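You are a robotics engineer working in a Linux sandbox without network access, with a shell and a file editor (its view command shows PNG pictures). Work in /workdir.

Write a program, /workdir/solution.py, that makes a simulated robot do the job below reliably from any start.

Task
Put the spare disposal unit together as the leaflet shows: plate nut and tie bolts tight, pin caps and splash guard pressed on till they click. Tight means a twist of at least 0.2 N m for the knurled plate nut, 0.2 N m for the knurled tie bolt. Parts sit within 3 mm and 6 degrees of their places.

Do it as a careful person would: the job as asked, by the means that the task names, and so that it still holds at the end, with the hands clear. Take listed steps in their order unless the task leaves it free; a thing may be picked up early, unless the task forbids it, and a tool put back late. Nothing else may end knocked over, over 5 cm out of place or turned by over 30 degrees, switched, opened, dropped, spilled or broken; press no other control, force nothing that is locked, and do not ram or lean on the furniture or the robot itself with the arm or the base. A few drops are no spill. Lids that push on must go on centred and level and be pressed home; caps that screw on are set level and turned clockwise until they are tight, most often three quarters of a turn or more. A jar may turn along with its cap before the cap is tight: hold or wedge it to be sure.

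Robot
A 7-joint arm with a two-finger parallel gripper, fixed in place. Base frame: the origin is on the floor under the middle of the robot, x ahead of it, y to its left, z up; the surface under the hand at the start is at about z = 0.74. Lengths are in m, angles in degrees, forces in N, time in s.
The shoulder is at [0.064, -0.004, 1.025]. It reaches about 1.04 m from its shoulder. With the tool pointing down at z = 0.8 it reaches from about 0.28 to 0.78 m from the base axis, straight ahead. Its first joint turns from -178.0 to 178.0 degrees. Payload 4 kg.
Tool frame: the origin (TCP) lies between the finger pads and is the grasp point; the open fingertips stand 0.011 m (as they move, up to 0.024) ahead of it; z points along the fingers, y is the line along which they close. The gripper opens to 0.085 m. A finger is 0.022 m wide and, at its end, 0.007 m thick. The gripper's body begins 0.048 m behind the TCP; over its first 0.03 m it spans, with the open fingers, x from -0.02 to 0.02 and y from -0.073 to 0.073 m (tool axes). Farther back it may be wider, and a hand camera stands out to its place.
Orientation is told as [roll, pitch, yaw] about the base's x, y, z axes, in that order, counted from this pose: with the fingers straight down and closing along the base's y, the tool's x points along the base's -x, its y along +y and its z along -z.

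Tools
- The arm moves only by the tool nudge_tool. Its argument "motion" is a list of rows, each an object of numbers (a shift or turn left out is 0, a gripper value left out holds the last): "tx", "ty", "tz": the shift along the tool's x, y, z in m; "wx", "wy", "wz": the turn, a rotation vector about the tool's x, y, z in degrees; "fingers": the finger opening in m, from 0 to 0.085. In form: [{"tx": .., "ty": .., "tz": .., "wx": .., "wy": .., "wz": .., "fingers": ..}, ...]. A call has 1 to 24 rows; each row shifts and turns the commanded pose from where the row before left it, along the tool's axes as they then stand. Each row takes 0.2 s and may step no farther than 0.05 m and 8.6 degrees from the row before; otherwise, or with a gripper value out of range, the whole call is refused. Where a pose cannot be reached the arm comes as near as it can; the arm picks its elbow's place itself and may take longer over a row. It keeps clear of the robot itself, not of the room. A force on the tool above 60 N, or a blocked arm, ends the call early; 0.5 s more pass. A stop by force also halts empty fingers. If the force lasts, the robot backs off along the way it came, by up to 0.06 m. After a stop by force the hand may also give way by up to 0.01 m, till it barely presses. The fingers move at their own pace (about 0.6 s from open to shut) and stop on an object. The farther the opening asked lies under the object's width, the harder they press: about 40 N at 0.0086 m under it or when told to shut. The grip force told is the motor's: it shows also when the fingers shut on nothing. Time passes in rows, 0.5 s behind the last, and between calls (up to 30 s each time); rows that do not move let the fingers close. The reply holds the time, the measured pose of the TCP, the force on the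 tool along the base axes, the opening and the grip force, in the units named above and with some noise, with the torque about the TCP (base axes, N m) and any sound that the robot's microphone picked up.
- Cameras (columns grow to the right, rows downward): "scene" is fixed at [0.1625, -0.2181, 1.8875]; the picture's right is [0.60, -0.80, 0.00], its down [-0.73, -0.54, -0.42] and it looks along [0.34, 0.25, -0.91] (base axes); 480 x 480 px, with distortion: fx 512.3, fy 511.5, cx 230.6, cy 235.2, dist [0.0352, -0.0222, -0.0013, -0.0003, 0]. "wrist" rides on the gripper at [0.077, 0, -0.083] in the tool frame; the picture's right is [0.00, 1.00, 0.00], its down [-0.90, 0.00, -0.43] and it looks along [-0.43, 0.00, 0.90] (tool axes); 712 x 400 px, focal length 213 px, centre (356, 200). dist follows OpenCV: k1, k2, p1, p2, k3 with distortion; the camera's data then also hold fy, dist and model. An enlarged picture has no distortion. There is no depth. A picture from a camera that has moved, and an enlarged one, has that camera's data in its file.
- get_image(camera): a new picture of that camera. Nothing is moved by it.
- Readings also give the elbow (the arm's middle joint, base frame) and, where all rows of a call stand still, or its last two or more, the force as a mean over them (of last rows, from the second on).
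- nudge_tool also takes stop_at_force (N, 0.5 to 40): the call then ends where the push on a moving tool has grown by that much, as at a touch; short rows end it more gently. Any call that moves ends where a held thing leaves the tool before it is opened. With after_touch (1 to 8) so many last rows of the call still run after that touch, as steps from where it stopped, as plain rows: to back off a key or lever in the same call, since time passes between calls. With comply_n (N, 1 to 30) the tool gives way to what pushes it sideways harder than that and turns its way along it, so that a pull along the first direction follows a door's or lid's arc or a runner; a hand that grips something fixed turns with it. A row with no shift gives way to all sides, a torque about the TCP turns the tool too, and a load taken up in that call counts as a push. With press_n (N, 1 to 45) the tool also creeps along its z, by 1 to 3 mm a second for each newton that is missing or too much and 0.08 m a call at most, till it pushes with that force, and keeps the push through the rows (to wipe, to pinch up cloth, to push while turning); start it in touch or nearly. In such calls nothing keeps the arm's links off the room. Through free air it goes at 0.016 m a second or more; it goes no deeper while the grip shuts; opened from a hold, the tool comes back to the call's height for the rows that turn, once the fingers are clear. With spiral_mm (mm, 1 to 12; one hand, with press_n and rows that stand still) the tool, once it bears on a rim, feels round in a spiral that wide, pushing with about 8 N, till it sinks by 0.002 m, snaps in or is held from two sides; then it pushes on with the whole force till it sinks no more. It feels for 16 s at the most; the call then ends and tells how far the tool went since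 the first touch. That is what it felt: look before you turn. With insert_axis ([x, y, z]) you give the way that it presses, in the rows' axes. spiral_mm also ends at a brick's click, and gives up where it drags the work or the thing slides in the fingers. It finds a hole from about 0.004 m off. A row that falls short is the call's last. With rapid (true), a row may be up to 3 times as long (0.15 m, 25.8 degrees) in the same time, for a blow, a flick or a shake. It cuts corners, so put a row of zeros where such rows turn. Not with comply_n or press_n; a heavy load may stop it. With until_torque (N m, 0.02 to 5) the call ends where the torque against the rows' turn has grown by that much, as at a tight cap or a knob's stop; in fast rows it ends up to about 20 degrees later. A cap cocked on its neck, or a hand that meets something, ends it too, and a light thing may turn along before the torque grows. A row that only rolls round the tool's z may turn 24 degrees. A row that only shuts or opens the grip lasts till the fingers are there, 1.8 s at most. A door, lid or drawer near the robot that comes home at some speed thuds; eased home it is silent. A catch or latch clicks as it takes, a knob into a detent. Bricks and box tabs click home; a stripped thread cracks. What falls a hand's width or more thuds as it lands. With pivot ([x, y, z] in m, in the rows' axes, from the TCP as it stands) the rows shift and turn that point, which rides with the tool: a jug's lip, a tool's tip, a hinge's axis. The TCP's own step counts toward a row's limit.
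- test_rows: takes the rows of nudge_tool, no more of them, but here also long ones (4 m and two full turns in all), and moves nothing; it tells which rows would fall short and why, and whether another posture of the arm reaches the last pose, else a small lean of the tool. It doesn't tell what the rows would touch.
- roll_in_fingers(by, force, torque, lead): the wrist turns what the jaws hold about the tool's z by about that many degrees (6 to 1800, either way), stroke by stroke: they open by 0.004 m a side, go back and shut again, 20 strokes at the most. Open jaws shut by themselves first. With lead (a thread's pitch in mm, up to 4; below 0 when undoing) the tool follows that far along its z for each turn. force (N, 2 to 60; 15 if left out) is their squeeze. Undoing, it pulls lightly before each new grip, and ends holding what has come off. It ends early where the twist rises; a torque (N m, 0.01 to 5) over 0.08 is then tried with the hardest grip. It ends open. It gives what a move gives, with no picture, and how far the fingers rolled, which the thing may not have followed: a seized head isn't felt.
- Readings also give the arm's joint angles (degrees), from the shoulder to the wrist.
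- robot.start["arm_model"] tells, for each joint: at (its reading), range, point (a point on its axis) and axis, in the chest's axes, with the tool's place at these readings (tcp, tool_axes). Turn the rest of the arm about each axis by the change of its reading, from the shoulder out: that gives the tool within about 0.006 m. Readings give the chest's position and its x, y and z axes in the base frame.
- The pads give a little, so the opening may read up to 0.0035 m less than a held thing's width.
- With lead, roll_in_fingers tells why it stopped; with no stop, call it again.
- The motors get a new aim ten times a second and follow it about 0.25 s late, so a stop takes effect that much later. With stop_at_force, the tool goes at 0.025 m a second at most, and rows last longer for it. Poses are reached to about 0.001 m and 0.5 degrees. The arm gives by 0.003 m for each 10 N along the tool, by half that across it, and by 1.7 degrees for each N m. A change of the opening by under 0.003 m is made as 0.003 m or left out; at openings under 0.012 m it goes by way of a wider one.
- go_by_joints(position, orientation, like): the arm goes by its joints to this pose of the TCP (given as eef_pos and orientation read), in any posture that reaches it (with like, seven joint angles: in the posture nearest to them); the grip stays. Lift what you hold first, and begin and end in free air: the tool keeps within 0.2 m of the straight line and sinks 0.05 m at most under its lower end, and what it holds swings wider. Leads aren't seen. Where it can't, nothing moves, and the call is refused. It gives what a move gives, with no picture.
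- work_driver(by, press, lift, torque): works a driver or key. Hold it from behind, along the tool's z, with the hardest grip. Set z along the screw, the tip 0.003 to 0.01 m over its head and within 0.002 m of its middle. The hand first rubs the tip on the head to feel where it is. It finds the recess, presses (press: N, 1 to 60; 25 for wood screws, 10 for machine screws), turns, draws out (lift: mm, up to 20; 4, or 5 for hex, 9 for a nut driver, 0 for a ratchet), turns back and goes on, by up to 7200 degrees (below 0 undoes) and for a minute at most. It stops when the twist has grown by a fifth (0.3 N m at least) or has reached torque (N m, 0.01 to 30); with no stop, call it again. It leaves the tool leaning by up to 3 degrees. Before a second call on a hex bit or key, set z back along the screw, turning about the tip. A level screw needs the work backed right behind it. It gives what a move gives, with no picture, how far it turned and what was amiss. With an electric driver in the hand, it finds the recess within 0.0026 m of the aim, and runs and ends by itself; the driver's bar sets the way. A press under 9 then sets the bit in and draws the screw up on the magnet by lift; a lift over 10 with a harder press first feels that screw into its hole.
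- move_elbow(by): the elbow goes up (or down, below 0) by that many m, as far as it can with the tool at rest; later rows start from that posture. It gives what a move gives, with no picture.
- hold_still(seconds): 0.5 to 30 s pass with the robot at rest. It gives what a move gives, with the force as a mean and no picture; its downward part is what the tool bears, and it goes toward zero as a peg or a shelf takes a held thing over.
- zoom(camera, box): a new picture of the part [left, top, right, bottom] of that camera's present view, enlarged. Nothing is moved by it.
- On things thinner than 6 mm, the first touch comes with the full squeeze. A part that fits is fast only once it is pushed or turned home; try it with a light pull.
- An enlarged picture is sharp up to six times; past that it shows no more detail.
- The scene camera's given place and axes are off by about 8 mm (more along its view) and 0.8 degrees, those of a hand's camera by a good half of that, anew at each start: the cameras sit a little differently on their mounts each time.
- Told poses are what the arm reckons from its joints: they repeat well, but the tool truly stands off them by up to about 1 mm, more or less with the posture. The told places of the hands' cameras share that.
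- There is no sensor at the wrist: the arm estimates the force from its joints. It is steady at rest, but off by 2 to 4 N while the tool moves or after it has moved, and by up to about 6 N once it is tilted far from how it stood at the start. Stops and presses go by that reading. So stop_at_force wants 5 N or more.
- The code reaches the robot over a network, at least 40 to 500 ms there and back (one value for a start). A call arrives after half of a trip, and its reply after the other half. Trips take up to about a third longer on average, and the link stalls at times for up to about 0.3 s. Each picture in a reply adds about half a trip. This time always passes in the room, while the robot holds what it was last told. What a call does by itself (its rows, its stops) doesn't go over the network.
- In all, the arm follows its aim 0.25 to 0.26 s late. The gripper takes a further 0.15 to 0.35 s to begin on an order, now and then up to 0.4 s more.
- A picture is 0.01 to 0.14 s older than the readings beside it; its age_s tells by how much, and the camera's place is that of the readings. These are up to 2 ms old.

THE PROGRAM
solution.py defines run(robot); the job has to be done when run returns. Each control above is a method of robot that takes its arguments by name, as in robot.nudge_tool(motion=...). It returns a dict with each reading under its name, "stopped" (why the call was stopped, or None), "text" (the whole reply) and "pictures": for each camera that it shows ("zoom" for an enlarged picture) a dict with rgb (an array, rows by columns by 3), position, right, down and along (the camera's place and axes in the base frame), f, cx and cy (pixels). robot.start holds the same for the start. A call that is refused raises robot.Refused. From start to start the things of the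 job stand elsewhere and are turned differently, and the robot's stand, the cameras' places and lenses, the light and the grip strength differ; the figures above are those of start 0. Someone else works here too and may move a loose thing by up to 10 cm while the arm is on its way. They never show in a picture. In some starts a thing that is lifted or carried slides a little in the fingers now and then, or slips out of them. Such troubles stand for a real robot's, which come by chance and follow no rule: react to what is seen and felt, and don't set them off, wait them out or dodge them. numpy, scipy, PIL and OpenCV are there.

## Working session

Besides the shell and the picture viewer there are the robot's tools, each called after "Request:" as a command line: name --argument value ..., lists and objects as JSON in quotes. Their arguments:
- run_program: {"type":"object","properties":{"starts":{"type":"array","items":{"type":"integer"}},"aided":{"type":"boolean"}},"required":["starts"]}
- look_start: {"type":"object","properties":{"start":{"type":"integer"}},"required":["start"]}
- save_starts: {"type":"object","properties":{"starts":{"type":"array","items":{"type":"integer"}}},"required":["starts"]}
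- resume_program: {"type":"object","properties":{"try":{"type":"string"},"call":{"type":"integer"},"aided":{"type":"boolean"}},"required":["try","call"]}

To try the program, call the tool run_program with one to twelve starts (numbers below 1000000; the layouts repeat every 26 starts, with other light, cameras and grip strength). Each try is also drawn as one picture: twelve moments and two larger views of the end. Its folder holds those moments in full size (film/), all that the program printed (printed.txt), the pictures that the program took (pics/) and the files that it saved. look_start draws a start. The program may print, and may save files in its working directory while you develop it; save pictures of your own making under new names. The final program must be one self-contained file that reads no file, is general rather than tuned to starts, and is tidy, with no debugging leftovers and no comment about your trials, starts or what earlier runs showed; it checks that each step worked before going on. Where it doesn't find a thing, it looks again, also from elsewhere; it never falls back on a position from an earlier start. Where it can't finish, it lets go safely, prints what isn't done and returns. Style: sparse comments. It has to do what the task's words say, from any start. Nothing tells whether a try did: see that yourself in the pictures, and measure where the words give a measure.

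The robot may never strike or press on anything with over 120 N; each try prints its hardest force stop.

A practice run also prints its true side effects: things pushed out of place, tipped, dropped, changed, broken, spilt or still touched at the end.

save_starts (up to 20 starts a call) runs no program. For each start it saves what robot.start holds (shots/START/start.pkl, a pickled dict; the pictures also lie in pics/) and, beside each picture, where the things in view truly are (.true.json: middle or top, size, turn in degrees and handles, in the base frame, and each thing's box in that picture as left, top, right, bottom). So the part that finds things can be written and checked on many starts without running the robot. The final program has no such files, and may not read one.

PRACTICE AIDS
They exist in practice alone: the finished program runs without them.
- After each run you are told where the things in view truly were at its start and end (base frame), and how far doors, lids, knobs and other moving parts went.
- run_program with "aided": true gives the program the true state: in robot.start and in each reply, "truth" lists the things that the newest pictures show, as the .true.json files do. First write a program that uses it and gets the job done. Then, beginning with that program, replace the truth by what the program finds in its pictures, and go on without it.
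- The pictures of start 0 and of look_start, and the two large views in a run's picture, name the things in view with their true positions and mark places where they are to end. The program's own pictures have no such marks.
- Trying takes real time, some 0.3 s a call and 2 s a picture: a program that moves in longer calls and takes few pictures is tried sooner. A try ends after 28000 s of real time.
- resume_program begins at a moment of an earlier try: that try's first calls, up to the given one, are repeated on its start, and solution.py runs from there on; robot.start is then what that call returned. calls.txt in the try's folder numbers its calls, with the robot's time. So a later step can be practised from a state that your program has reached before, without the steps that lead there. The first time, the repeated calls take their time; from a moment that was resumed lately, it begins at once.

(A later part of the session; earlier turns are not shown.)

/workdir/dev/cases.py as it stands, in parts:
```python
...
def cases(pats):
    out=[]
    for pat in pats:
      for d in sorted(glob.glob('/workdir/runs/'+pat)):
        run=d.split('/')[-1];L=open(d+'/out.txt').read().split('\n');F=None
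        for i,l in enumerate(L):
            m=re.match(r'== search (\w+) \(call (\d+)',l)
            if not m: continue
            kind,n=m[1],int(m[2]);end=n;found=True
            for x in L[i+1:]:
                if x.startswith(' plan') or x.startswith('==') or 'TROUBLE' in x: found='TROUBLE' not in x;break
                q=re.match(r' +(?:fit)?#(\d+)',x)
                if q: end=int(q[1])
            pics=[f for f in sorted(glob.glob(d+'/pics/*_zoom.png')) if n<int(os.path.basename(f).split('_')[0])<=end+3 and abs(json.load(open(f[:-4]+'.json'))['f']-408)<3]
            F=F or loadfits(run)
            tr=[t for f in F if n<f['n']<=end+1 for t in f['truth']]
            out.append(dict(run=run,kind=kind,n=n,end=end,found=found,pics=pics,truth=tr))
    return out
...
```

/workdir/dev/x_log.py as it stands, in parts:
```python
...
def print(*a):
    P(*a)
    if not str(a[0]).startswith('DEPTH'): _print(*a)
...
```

```bash
cd /workdir; cat src/g_hand.py
```

```text
# ---------------------------------------------------------------- handling the parts

# A grip: distance from the part's axis, width, the heights between which it holds, and from which sides.
Grip = namedtuple("Grip", "radius width low top sides", defaults=[range(0, 360, 15)])
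# push: distance from the axis and opening at which the fingertips press on the part's top.
# seat: its height on its base; entry and release: how far above that it engages and is let go.
Part = namedtuple("Part", "name grips push base seat entry release")
PARTS = {
    "seal": Part("shaft seal", [Grip(0, 30, 1.5, 8)], (0, 14), "motor", 85.5, 36.5, 0),
    "plate": Part("turning plate", [Grip(0, 28, 5.5, 15, np.arange(7.5, 360, 15))], (0, 14), "motor", 93.3, 28.7, 0),
    "nut": Part("plate nut", [Grip(0, 26, 8, 20)], None, "motor", 109.3, 12.7, 9),
    "lug": Part("swivel lug", [Grip(0, 26.8, 2, 10, (90, 270)), Grip(0, 12.9, 2, 10, (0, 180))],
                (0, 14), "plate", 4, 18, 0),
    "cap": Part("pin cap", [Grip(0, 14, 3, 11)], (0, 0), "plate", 14.3, 8, 1.5),
    "ring": Part("slotted ring", [Grip(48.9, 5.3, 20, 35)], (49.5, 0), "motor", 85.3, 19.7, 0),
    "gasket": Part("gasket", [Grip(56.4, 11.2, 1.5, 5.5)], (48.9, 12), "motor", 105, 15.5, 14.0),
    "hopper": Part("hopper", [Grip(39.8, 6.4, 64, 86)], (0, 74), "motor", 110.9, 13.1, 0),
    "bolt": Part("tie bolt", [Grip(0, 25, 76, 88), Grip(0, 6, 45, 63), Grip(0, 6, 20, 40)],
                 None, "motor", 95.7, 9.3, 5.9),
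    "mount": Part("mounting ring", [Grip(48.9, 13.4, 4, 9)], (39.8, 13), "hopper", 54, 32, 28.6),
    "guard": Part("splash guard", [Grip(34, 28, 6, 16)], (0, 74), "hopper", 75, 11, 7),
}
PITCH = {"nut": 1.5, "bolt": 1.0}
CLICKING = ("cap", "guard")
LEANS = (0, -8, 8, -15, 15, -22, 22, -30, 30, -38, 38)
STAND_OFF = 70
ASIDE = ((0, 0), (0, 0), (1, 0), (-1, 0), (0, 1), (0, -1), (2, 0), (-2, 0))
Plan = namedtuple("Plan", "grasp width seat")
Site = namedtuple("Site", "base place entry release")


def takes(thing, grip, leans):
    """Tool poses that take a resting part in that grip, leaning by these angles from its axis."""
    T, tip, lying = thing.T, finger_tip(grip.width), tilt_of(thing.T) > 45
    for side, flip, lean in itertools.product(grip.sides, (0, 180) if grip.radius else (0,), leans):
        R = T[:3, :3] @ rotz(side - 90 + flip) @ DOWN @ rot([0, lean, 0])
        middle = apply(T, polar(grip.radius, side, (grip.low * (not thing.toppled) + grip.top) / 2))
        dip = (grip.width / 2 + 12.5) * abs(R[2, 1])
        # The planes that the fingertips stay above: their normals in the tool's axes, and how far down they lie.
        if lying:
            floors = [(R[2], min(middle[2] - thing.points[:, 2].min() - 2 - dip, 10))]
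        else:
            floors = [(T[:3, 2] @ R, (grip.top - grip.low) / 2), (R[2], middle[2] - TABLE - 1 - dip)]
        if (max(up[2] for up, _ in floors) < (-0.9 if thing.toppled else -0.45)
                and min(down for _, down in floors) > (2 if lying else -2)):
            along = np.clip(-12 * floors[0][0][0], -3, 3)
            depth = min((down - 11 * abs(up[0]) - along * up[0]) / -up[2] for up, down in floors)
            yield pose(middle - R @ [along, 0, tip - depth], R)


def pinches(thing):
    """Tool poses that pinch a small part from any side, however it lies, with their widths and bites."""
    body = apply(thing.T, (HEAD if thing.kind == "bolt" else thing.shape).points)
    for side, lean in itertools.product(range(0, 360, 15), range(-40, 73, 8)):
        R, slant = rotz(bearing(thing.T[:, 1]) + side) @ DOWN @ rot([0, lean, 0]), math.sin(math.radians(lean))
        width = np.ptp(body @ R[:, 1])
        foot = np.r_[body.mean(0)[:2] + 3 * R[:2, 2], body[:, 2].min() + 1.5 + (11 - 9 * abs(slant)) * abs(slant)]
        asides = (0, -3.5, 3.5, -7, 7) if abs(lean) < 10 else (0,)
        for back, aside in itertools.product((0, 2, 4, 6, 8, 12, 16, 20), asides):
            tip = foot - R @ [aside - 9 * slant, 0, back]
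            held = (body - tip) @ R
            touched = (np.abs(held[:, 0]) < 9) & (np.abs(held[:, 1]) > width / 2 - 1)
            if width < 40 and (bite := -held[touched, 2].min(initial=0)) > 2:
                yield pose(tip - finger_tip(width) * R[:, 2], R), width, bite - 0.3 * abs(aside)


def free_opening(kind, width):
    """The opening at which the fingers can be lifted off a part."""
    return (25 if kind == "bolt" else width) + 8


def seat_of(site, base=None):
    base = site.base.T if base is None else base
    return pose(base[:3, 3], rotz(bearing(base[:, 0]))) @ pose(site.place)


def height_over(thing, site):
    return thing.T[2, 3] - seat_of(site)[2, 3]


def ends(site, kind):
    """The poses in which a part may be let go at a site."""
    return [seat_of(site) @ pose(site.release * UP, rotz(turn)) for turn in range(0, 360, period_of(kind) or 15)]


def hover_height(site, kind):
    """How high over its end a part is aimed; lower down, a bolt's tip cannot be told from the hole behind it."""
    depth = site.entry - site.release
    return depth + (6 if kind != "bolt" else 20 if depth > 20 else 9)


def aligned(seat, thing):
    """The seat, turned as near to a part's pose as that part's symmetry allows."""
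    turn, period = rotvec(seat[:3, :3].T @ thing.T[:3, :3])[2], period_of(thing.kind)
    return seat @ pose(R=rotz(period * round(turn / period) if period else turn))


class Handler(Bench):
    """Picks parts up and puts them down."""

    def over_unit(self, seat):
        """How far above that seat a part clears the whole unit."""
        return self.summit() + 12 - seat[2, 3]

    def strain(self, T, rise):
        lean, wrist = 180 - tilt_of(T), apply(T, -self.arm.hand * UP)
        room = min(self.arm.room(T), self.arm.room(raised(T, rise)))
        if room < 0 or cv2.pointPolygonTest(self.area, wrist[:2].tolist(), True) < -140:
            return math.inf
        room = min(room, 165 - 0.4 * lean - abs(self.arm.joints(T)[6]))
        mishaps = sum(apart(M, T) < 15 and abs(M[2, 3] - T[2, 3]) < 70 and gap(M, T)[1] < 40 for M in self.mishaps)
        return math.inf if room < 0 else 0.1 * max(0, 10 - room) + (lean / 20) ** 1.5 + 1.5 * mishaps

    def crowding(self, T, opening, but=None):
        room = self.clearance([raised(T, h) for h in (*range(0, 50, 5), 60, 75, 95, 120, 150)], opening, but)
        return math.inf if room < 0 else 0.4 * max(0, 3.5 - room) + 3 * max(0, 1 - room)

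    def hindrance(self, T, width, thing):
        """As crowding, for fingers that must also catch nothing else as they close."""
        return math.inf if self.clearance([T], width + 4, thing) < 0 else self.crowding(T, width + 10)

    def easiest(self, poses, rise, opening, but, extra=lambda T: 0.0):
        """The hand pose that is best reached from above."""
        roll = self.arm.reply["joint angles"][6]
        costs = [(self.strain(T, rise) + self.crowding(T, opening, but) + extra(T)
                  + abs(self.arm.joints(T)[6] - roll) / 400, T) for T in poses if self.strain(T, rise) < math.inf]
        cost, best = min(costs, key=lambda c: c[0], default=(math.inf, None))
        if cost == math.inf:
            raise NoRoom
        return best

    def plan(self, thing, seats, leans=None):
        """The easiest grasp that also lets the hand bring the part down to one of the seats."""
        arm, options, known = self.arm, [], {}

        def once(measure, T, *more):
            key = (measure.__name__, *np.round(T[:3].ravel(), 2))
            if key not in known:
                known[key] = measure(T, *more)
            return known[key]

        rise = max(self.over_unit(seats[0]), 45)
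        leans = leans or (range(-60, 11, 10) if thing.kind == "bolt" else LEANS)
        picks = [(rank, grip.width, pick) for rank, grip in enumerate(PARTS[thing.kind].grips)
                 for pick in takes(thing, grip, leans)]
        for rank, width, pick in picks:
            grasp, strain = inv(pick) @ thing.T, self.strain(pick, 45) + 2 * rank + 15 * abs(pick[2, 1])
            for seat in seats if strain < math.inf else ():
                place = seat @ inv(grasp)
                cost = strain + once(self.strain, place, rise) if abs(place[2, 1]) < 0.3 else math.inf
                if cost < math.inf:
                    roll = [arm.reply["joint angles"][6], once(arm.joints, pick)[6], once(arm.joints, place)[6]]
                    options.append((cost + np.abs(np.diff(roll)).sum() / 400, pick, place, Plan(grasp, width, seat)))
        least, best = math.inf, None
        for cost, pick, place, plan in sorted(options, key=lambda o: o[0]):
            if cost >= least:
                break
            cost += once(self.hindrance, pick, plan.width, thing)
            if cost < least:
                openings = plan.width, free_opening(thing.kind, plan.width)
                cost += max(once(self.crowding, place, opening, thing) for opening in openings)
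            if cost < least:
                least, best = cost, plan
        return best

    def pick(self, thing, plan):
        arm, (grasp, width, _) = self.arm, plan
        self.travel(raised(thing.T @ inv(grasp), 45), width + 10)
        self.confirm(thing)
        goal = thing.T @ inv(grasp)
        if gap(arm.aim, goal)[1] > 20 or min(self.clearance([goal], width + more, thing) for more in (4, 10)) < -1:
            raise Trouble("it lies otherwise than it seemed")
        arm.move(raised(goal, 32))
        if arm.lower(goal, 5) > 2:
            self.lose(thing, "the fingers met something")
        # A hard grip squashes the seal's bore.
        arm.grip(width - (4 if thing.kind == "seal" else 9))
        lag = inv(arm.tool) @ goal
        self.grasp = pose(lag[:3, 3] * [1, 0, 1], rot(rotvec(lag[:3, :3]) * [0, 1, 0])) @ grasp
        self.held, self.width, self.target = thing, width, None
        if not self.holds():
            self.lose(thing, "the fingers did not close on it")
        self.lift_off()

    def lift_off(self):
        """Lifts the held part, and away from the table's edge where there is room."""
        arm, place = self.arm, self.held.middle[:2]
        clear, inward = raised(arm.aim, 12), np.r_[unit(self.table.mean((0, 1)) - place), 0]
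        near_edge = cv2.pointPolygonTest(self.table, place.tolist(), True) < 50
        for shift in (50, 25, 0) if near_edge else (0,):
            way = [clear, *arm.line(shifted(clear, 33 * UP + shift * inward), 20, clear)]
            if arm.room(way[-1]) >= 0 and self.clearance(way, arm.opening) > 12:
                break
        arm.follow(way)

    def holds(self):
        return max(1, self.width - 6) < self.arm.opening < self.width + 3 and self.arm.reply["gripper_force"] > 2

    def check_grasp(self, trust=1.0):
        """Sees how the held part sits in the fingers; trust is how far it is expected to sit as before."""
        thing = self.held
        if not self.holds():
            raise Trouble("it slipped out of the fingers")
        view = self.look_at(thing, 8)
        axes, pivot = view.tool[:3, :3], apply(view.tool, 18 * UP)
        fits = []
        for span, swings in ((1.5, [0]), (7, range(-15, 16, 3))):
            poses = [nudged(thing.T, np.r_[0, 0, 0, axes @ [side, swing, 0]], pivot)
                     for swing in swings for side in ((-1.5, 0, 1.5) if thing.kind == "bolt" else [0])]
            T = scan(view, thing.shape, poses, span, 0.5, axes[:, [0, 2 if span > 2 else 1]].T)
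            T = true_up(view, thing.kind, scan(view, thing.shape, [T], 0.5, 0.25, axes[:, :2].T))
            T = fit([view], thing.shape, T, [0.6 * span, 0.5, 0.6 * span, 1, 2, 1], (8, 6, 4, 3, 2, 2), axes, pivot)
            fits.append((shown(view, thing.shape, T) - trust * (0.015 * span + 0.0008 * gap(thing.T, T)[1] ** 2), T))
        score, thing.T = max(fits, key=lambda f: f[0])
        if score < 0.25:
            raise Trouble("it does not sit well in the fingers")
        self.grasp = inv(view.tool) @ thing.T

    def release(self):
        thing, arm = self.held, self.arm
        thing.T, self.held = arm.tool @ self.grasp, None
        arm.grip(free_opening(thing.kind, self.width))
        self.lift(35)

    def set_down(self, rests):
        """Puts the held part on the table, in one of these poses."""
        thing, arm = self.held, self.arm
        self.target, opening = None, free_opening(thing.kind, self.width)
        goal = self.easiest([raised(T, 1) @ inv(self.grasp) for T in rests], 45, opening, thing)
        self.travel(raised(goal, 45))
        arm.lower(raised(goal, max(0, TABLE - apply(goal, hand_balls(arm.opening)[:, :3])[:, 2].min())), 4)
        self.release()
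        thing.T = goal @ self.grasp
        topple = (thing.resting_tilt - tilt_of(thing.T)) * unit(np.cross(UP, thing.T[:3, 2]))
        T = nudged(thing.T, np.r_[0, 0, 0, topple], thing.middle)
        thing.T = raised(T, TABLE - underside(thing.kind, T))

    def rests(self, thing, tilt):
        spins = range(0, 180, 30) if thing.resting_tilt == 180 else [0]
        return [rest(thing.kind, spot, turn, tilt) @ pose(R=rotz(spin))
                for spot in self.free_spots(thing) for turn in range(0, 360, 30) for spin in spins]

    def sight(self, site):
        """Where a seat is, as seen from the hand's present place."""
        base, mouth = site.base, apply(seat_of(site), site.entry * UP)
        view = self.look_at(base, 25, mouth[None]) if self.held.kind == "bolt" else self.look_at(base)
        if base.kind == "plate":
            base.T = pose(base.T[:3, 3], true_up(view, base.kind, base.T)[:3, :3])
        T = scan(view, base.shape, [base.T], 1.0, 0.25, view.camera[:3, :2].T)
        sigma = [0.5, 0.5, 0.3, 0, 0, 2 * (base.kind == "plate")]
        return seat_of(site, fit([view], base.shape, T, sigma, (4, 3, 2, 2)))

    def bring_near(self, base):
        """Carries the held part low over the table, for as much of the way as is free."""
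        arm, middle = self.arm, apply(self.arm.aim @ self.grasp, self.held.shape.ball[0])
        turn = wrap(bearing(base.middle - arm.shoulder) - bearing(middle - arm.shoulder))
        way = arm.line(nudged(arm.aim, np.r_[(base.middle - middle)[:2], 0, 0, 0, turn], middle), 10)
        free = list(itertools.takewhile(lambda T: arm.room(T) >= 0 and self.clearance([T], arm.opening) > 12, way))
        if len(free) > 8:
            arm.move(free[-5])

    def carry(self, site, end):
        self.target = site
        self.bring_near(site.base)
        height = max(hover_height(site, self.held.kind) + 6, self.over_unit(end))
        self.travel(raised(end, height) @ inv(self.grasp))
        self.check_grasp()

    def insert(self, site):
        """Brings the held part down to where it is let go, and tells its seat."""
        thing, arm = self.held, self.arm
        depth, hover = site.entry - site.release, hover_height(site, thing.kind)
        goal = raised(aligned(seat_of(site), thing), site.release) @ inv(self.grasp)
        # From above, too little is seen of a bolt that is already through the hopper's ear.
        hidden = thing.kind == "bolt" and site.base.kind == "motor" and tilt_of(goal) > 155
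        for attempt, aside in enumerate(ASIDE):
            if arm.room(raised(goal, hover)) < -4 or self.clearance([goal], arm.opening, thing) < -3:
                raise NoRoom
            arm.lower(raised(goal, hover), 5)
            if not hidden:
                self.check_grasp(0.5 if attempt else 1.0)
            seat = aligned(self.sight(site), thing)
            end, offset = raised(seat, site.release), rotz(bearing(arm.aim[:, 1]) + 90)[:, :2] @ aside
            step = np.r_[0, 0, 0, 1.1 * np.cross(offset, UP)] if thing.kind == "bolt" else np.r_[offset, 0, 0, 0]
            goal = nudged(end, step, focus(thing.kind, end)) @ inv(self.grasp)
            arm.move(raised(goal, depth + 3), 10)
            for above in (depth - 8, 0) if depth > 30 else (0,):
                if (short := arm.lower(raised(goal, above), 2)) > 2:
                    break
            if not self.holds():
                raise Trouble("it slipped out of the fingers")
            if short < 2:
                return seat
            arm.move(raised(goal, hover + 3), 10)
        raise Trouble("it does not go into its place")

    def inspect(self, thing, seat, entry):
        """Looks how a part stands over its seat."""
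        view = self.look_at(thing, 10)
        heights = np.arange(0, min(entry, 36) + 3, 1.5)
        square, askew = [raised(seat, h) for h in heights], []
        if thing.kind in ("gasket", "mount", "ring", "guard"):
            askew = [raised(seat, h) @ pose(R=rot(polar(tilt, side)))
                     for h in heights[2::2] for tilt in (4, 8) if h > 0.7 * tilt for side in range(0, 360, 45)]
        if thing.kind == "bolt" and not thing.fast:
            askew = [nudged(raised(seat, h), np.r_[0, 0, 0, polar(tilt, side)], apply(seat, 66 * UP))
                     for h in (1, 9) for tilt in range(2, 17, 2) for side in range(0, 360, 15)]
        # A shift away from the camera looks much like a rise, so little of it is allowed.
        fits, plane = [], rotz(bearing(view.camera[:, 0])).T[:2] * [[1], [0.25]]
        for poses in filter(None, (square, askew)):
            T = true_up(view, thing.kind, scan(view, thing.shape, poses, 2, 0.5, plane))
            T = fit([view], thing.shape, T, [0.6, 0.6, 1.5, 1, 1, 2 if period_of(thing.kind) else 0])
            fits.append((shown(view, thing.shape, T), 0.75 if poses is askew else 1.0, T))
        score, _, thing.T = max(fits, key=lambda f: f[0] * f[1])
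        colour = colour_share(view, thing.kind, thing.T)
        if not (thing.fast or score > (0.35 if colour > 0.3 else 0.55) or thing.kind in BRIGHT and colour > 0.7):
            self.lose(thing, "it is not seen in its place")

    def stands(self, thing):
        """The holes of the block, in which a lying bolt can be stood up."""
        if thing.kind != "bolt" or tilt_of(thing.T) < 45:
            return []
        block = self.loose("block", thing.T)
        self.look_down(block.middle, 270)
        self.confirm(block)
        return [Site(block, (x, 0, 6), 34, 4) for x in BLOCK_HOLES]

    def regrasp(self, thing, site):
        """Leaves a part where it can be taken in a better grasp."""
        stands = self.stands(thing)
        for stand in stands:
            if plan := self.plan(thing, ends(stand, thing.kind)):
                self.pick(thing, plan)
                self.carry(stand, plan.seat)
                seat = self.insert(stand)
                self.release()
                thing.T = seat
                return
        # A toppled part is turned most of the way on to its next side, and settles there.
        tilt = thing.resting_tilt - 65 * thing.toppled
        leans = range(-180, 180, 10) if thing.toppled or thing.kind == "bolt" else None
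        any_turn = thing.toppled or thing.kind not in ("bolt", "lug")
        for onward in [site] + stands[:1]:
            rests = [T for T in self.rests(thing, tilt)
                     if any_turn or self.plan(Thing(thing.kind, T), ends(onward, thing.kind))]
            if plan := rests and self.plan(thing, rests, leans):
                self.pick(thing, plan)
                return self.set_down([plan.seat])
        if not self.make_room(thing):
            self.draw_out(thing)

    def make_room(self, thing):
        """Moves aside a loose part that hems this one in without bearing it; tells whether there was one."""
        around, body = np.array([[*focus(thing.kind, thing.T), 30]]), np.c_[thing.points, np.zeros(len(thing.points))]
        for other in self.things:
            if (other.kind in PARTS and other is not thing and not other.on_unit and other.clearance(around) < 0
                    and all(Thing(other.kind, raised(other.T, h)).clearance(body) > -1.5 for h in range(3, 20, 3))
                    and (plan := self.plan(other, self.rests(other, other.resting_tilt)))):
                self.pick(other, plan)
                self.set_down([plan.seat])
                return True
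        return False

    def way_out(self, thing):
        """The easiest pinch that the hand reaches along its own axis, as pose and width."""
        least, best = math.inf, None
        for T, width, bite in pinches(thing):
            way = [T @ pose(-back * UP) for back in range(0, STAND_OFF + 1, 5)]
            cost = self.strain(T, 0) + self.strain(way[-1], 45) + 0.7 * max(0, 12 - bite)
            if cost < least and min(self.clearance([T], width + more, thing) for more in (0, 7)) >= 0:
                if (room := self.clearance(way, width + 7)) >= 0:
                    cost += self.crowding(way[-1], width + 7) + 2 * max(0, 3 - room)
                    if cost < least:
                        least, best = cost, (T @ pose(np.clip(5 - bite, 0, 2) * UP), width)
        return best

    def draw_out(self, thing):
        """Takes a part out of a tight corner and leaves it in the open."""
        if not (way := self.way_out(thing)):
            self.lose(thing, "it lies where the hand cannot take it")
        arm, (goal, width), seen = self.arm, way, focus(thing.kind, thing.T)
        self.travel(goal @ pose(-STAND_OFF * UP), width + 7)
        self.confirm(thing)
        goal = shifted(goal, (focus(thing.kind, thing.T) - seen) * [1, 1, 0])
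        arm.move(goal @ pose(-STAND_OFF * UP))
        arm.lower(goal, 5)
        arm.grip(width - 12)
        self.held, self.grasp, self.width, self.target = thing, inv(arm.tool) @ thing.T, width, None
        if arm.reply["gripper_force"] < 2 or arm.opening < 4:
            self.lose(thing, "the fingers did not close on it")
        self.width = arm.opening
        arm.move(goal @ pose(-STAND_OFF * UP), 10)
        self.set_down([nudged(thing.T, np.r_[spot - seen[:2], TABLE - underside(thing.kind, thing.T), 0, 0, turn], seen)
                       for spot in self.free_spots(thing) for turn in range(0, 360, 30)])
        self.lose(thing, "it had to be moved first")

    def fetch(self, thing, site):
        """Takes a part and carries it over that site."""
        for _ in range(5):
            if plan := not thing.toppled and self.plan(thing, ends(site, thing.kind)):
                self.pick(thing, plan)
                return self.carry(site, plan.seat)
            self.regrasp(thing, site)
        raise Trouble("no grasp brings it to its place")

    def recover(self):
        """Gets the hand free and empty after a mishap."""
        arm, thing, site = self.arm, self.held, self.target
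        if thing:
            thing.T = arm.tool @ self.grasp
        if thing and self.holds():
            self.lift(np.clip(self.over_unit(thing.T), 0, 110))
            with contextlib.suppress(NoRoom):
                return self.set_down(self.rests(thing, thing.resting_tilt))
            return self.set_down([T for lean in (-45, -25, 25) for T in self.rests(thing, thing.resting_tilt + lean)])
        if thing:
            self.forget(thing)
        arm.grip(free_opening(thing and thing.kind, arm.opening))
        self.lift(40 * (arm.aim[2, 3] < TABLE + 300))
        if thing and site and site.base.on_unit and apart(thing.T, seat_of(site)) < 50:
            # It may have fallen into its place.
            thing.T = aligned(seat_of(site), thing)
            self.things.append(thing)
            self.inspect(thing, thing.T, site.entry)
            thing.on_unit = True
```

```bash
cd /workdir; mkdir -p sheets040; cat > dev/sheet040.py <<'E'
import glob, json, os, sys
import numpy as np, cv2
for d in sorted(glob.glob('runs/040_start*')):
    fs = sorted(glob.glob(d + '/pics/*_zoom.png'), key=lambda f: int(os.path.basename(f).split('_')[0]))[7:]
    W, H, C = 112, 98, 14
    R = -(-len(fs) // C)
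    sheet = np.zeros((R * H, C * W, 3), np.uint8)
    for i, f in enumerate(fs):
        im = cv2.imread(f)
        s = min((W - 2) / im.shape[1], (H - 2) / im.shape[0])
        im = cv2.resize(im, None, fx=s, fy=s, interpolation=cv2.INTER_AREA)
        y, x = i // C * H, i % C * W
        sheet[y:y + im.shape[0], x:x + im.shape[1]] = im
        n = os.path.basename(f).split('_')[0]
        cv2.putText(sheet, n, (x + 1, y + 11), 0, 0.4, (0, 0, 0), 3)
        cv2.putText(sheet, n, (x + 1, y + 11), 0, 0.4, (0, 255, 255), 1)
    cv2.imwrite('sheets040/%s.png' % d[-3:], sheet)
    print(d, len(fs))
E
python3 dev/sheet040.py
```

```text
runs/040_start141 113
runs/040_start142 147
runs/040_start143 99
runs/040_start144 96
runs/040_start145 105
runs/040_start146 101
runs/040_start147 115
runs/040_start148 96
runs/040_start149 122
runs/040_start150 135
runs/040_start151 96
runs/040_start152 100
```

View /workdir/sheets040/148.png

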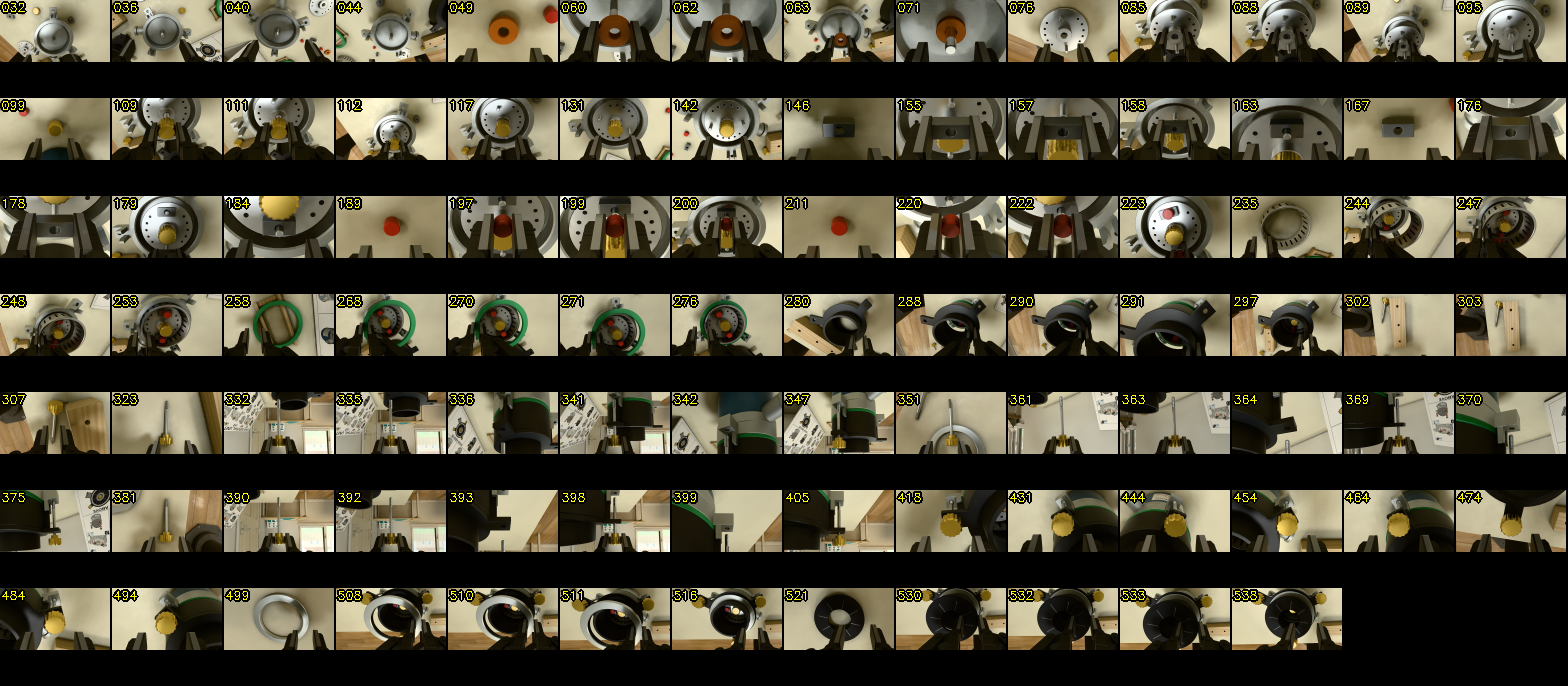

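View /workdir/sheets040/150.png

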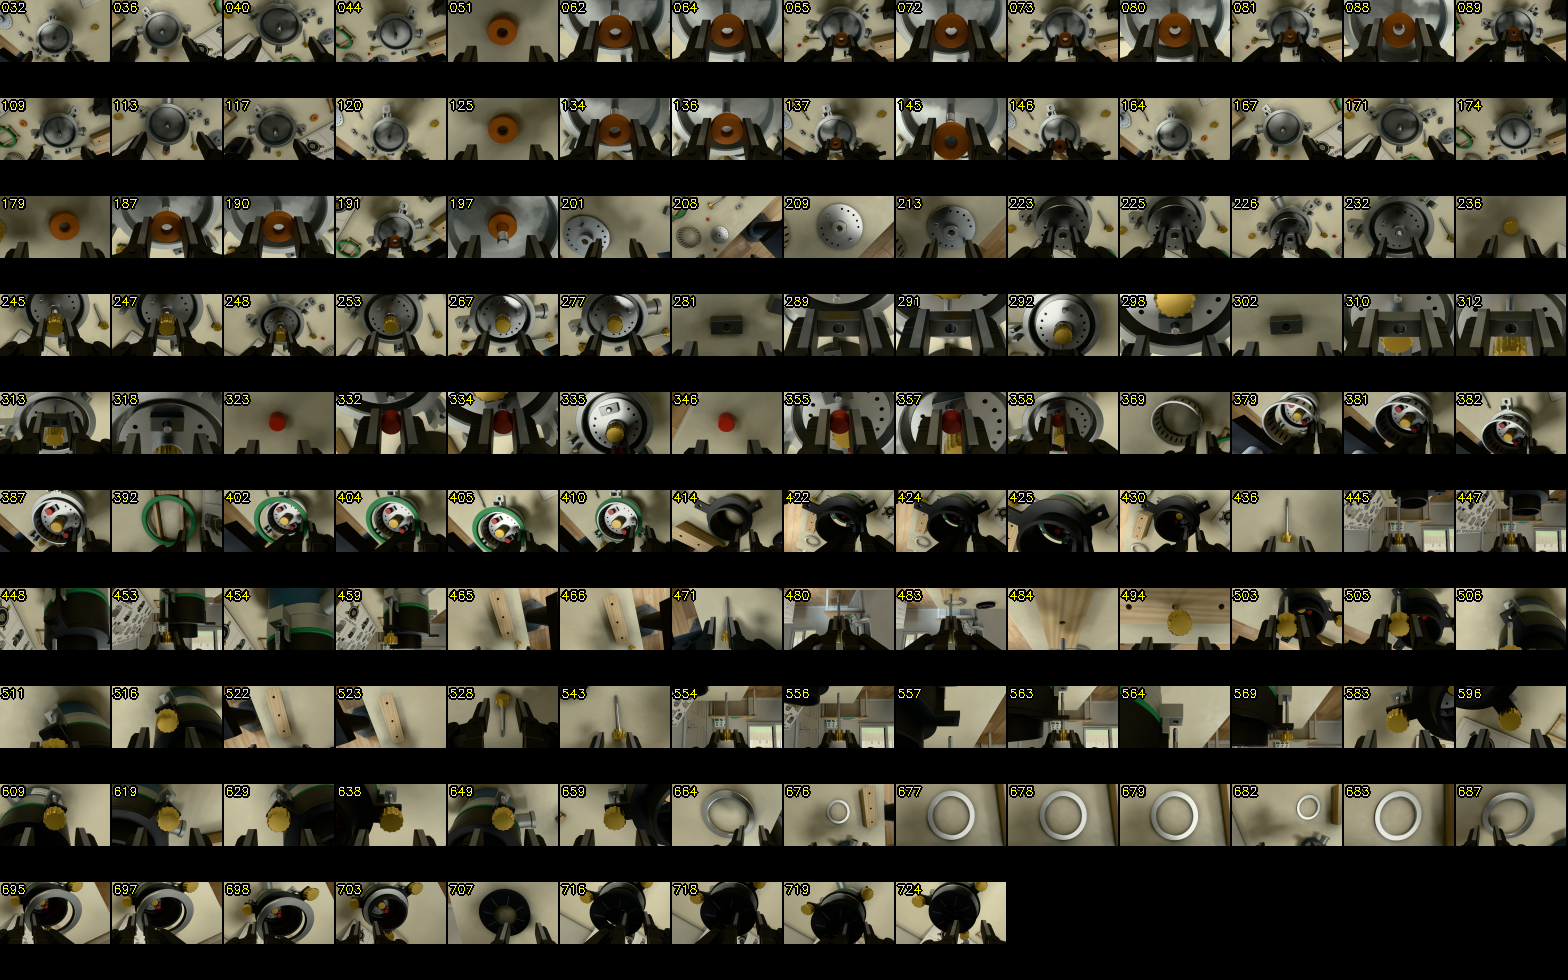

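```bash
cd /workdir; sed -i 's/W, H, C = 112, 98, 14/W, H, C = 112, 64, 14/' dev/sheet040.py; python3 dev/sheet040.py >/dev/null; python3 - <<'E'
import cv2, numpy as np
for name, ns in dict(a=(141,142), b=(143,144), c=(145,146), d=(147,149), e=(151,152)).items():
    rows=[]
    for n in ns:
        im=cv2.imread('sheets040/%d.png'%n); bar=np.full((22,im.shape[1],3),255,np.uint8)
        cv2.putText(bar,'start %d'%n,(4,17),0,0.6,(0,0,0),2); rows+= [bar,im]
    cv2.imwrite('sheets040/pair_%s.png'%name,np.vstack(rows))
E
```

```text
(no output)
```

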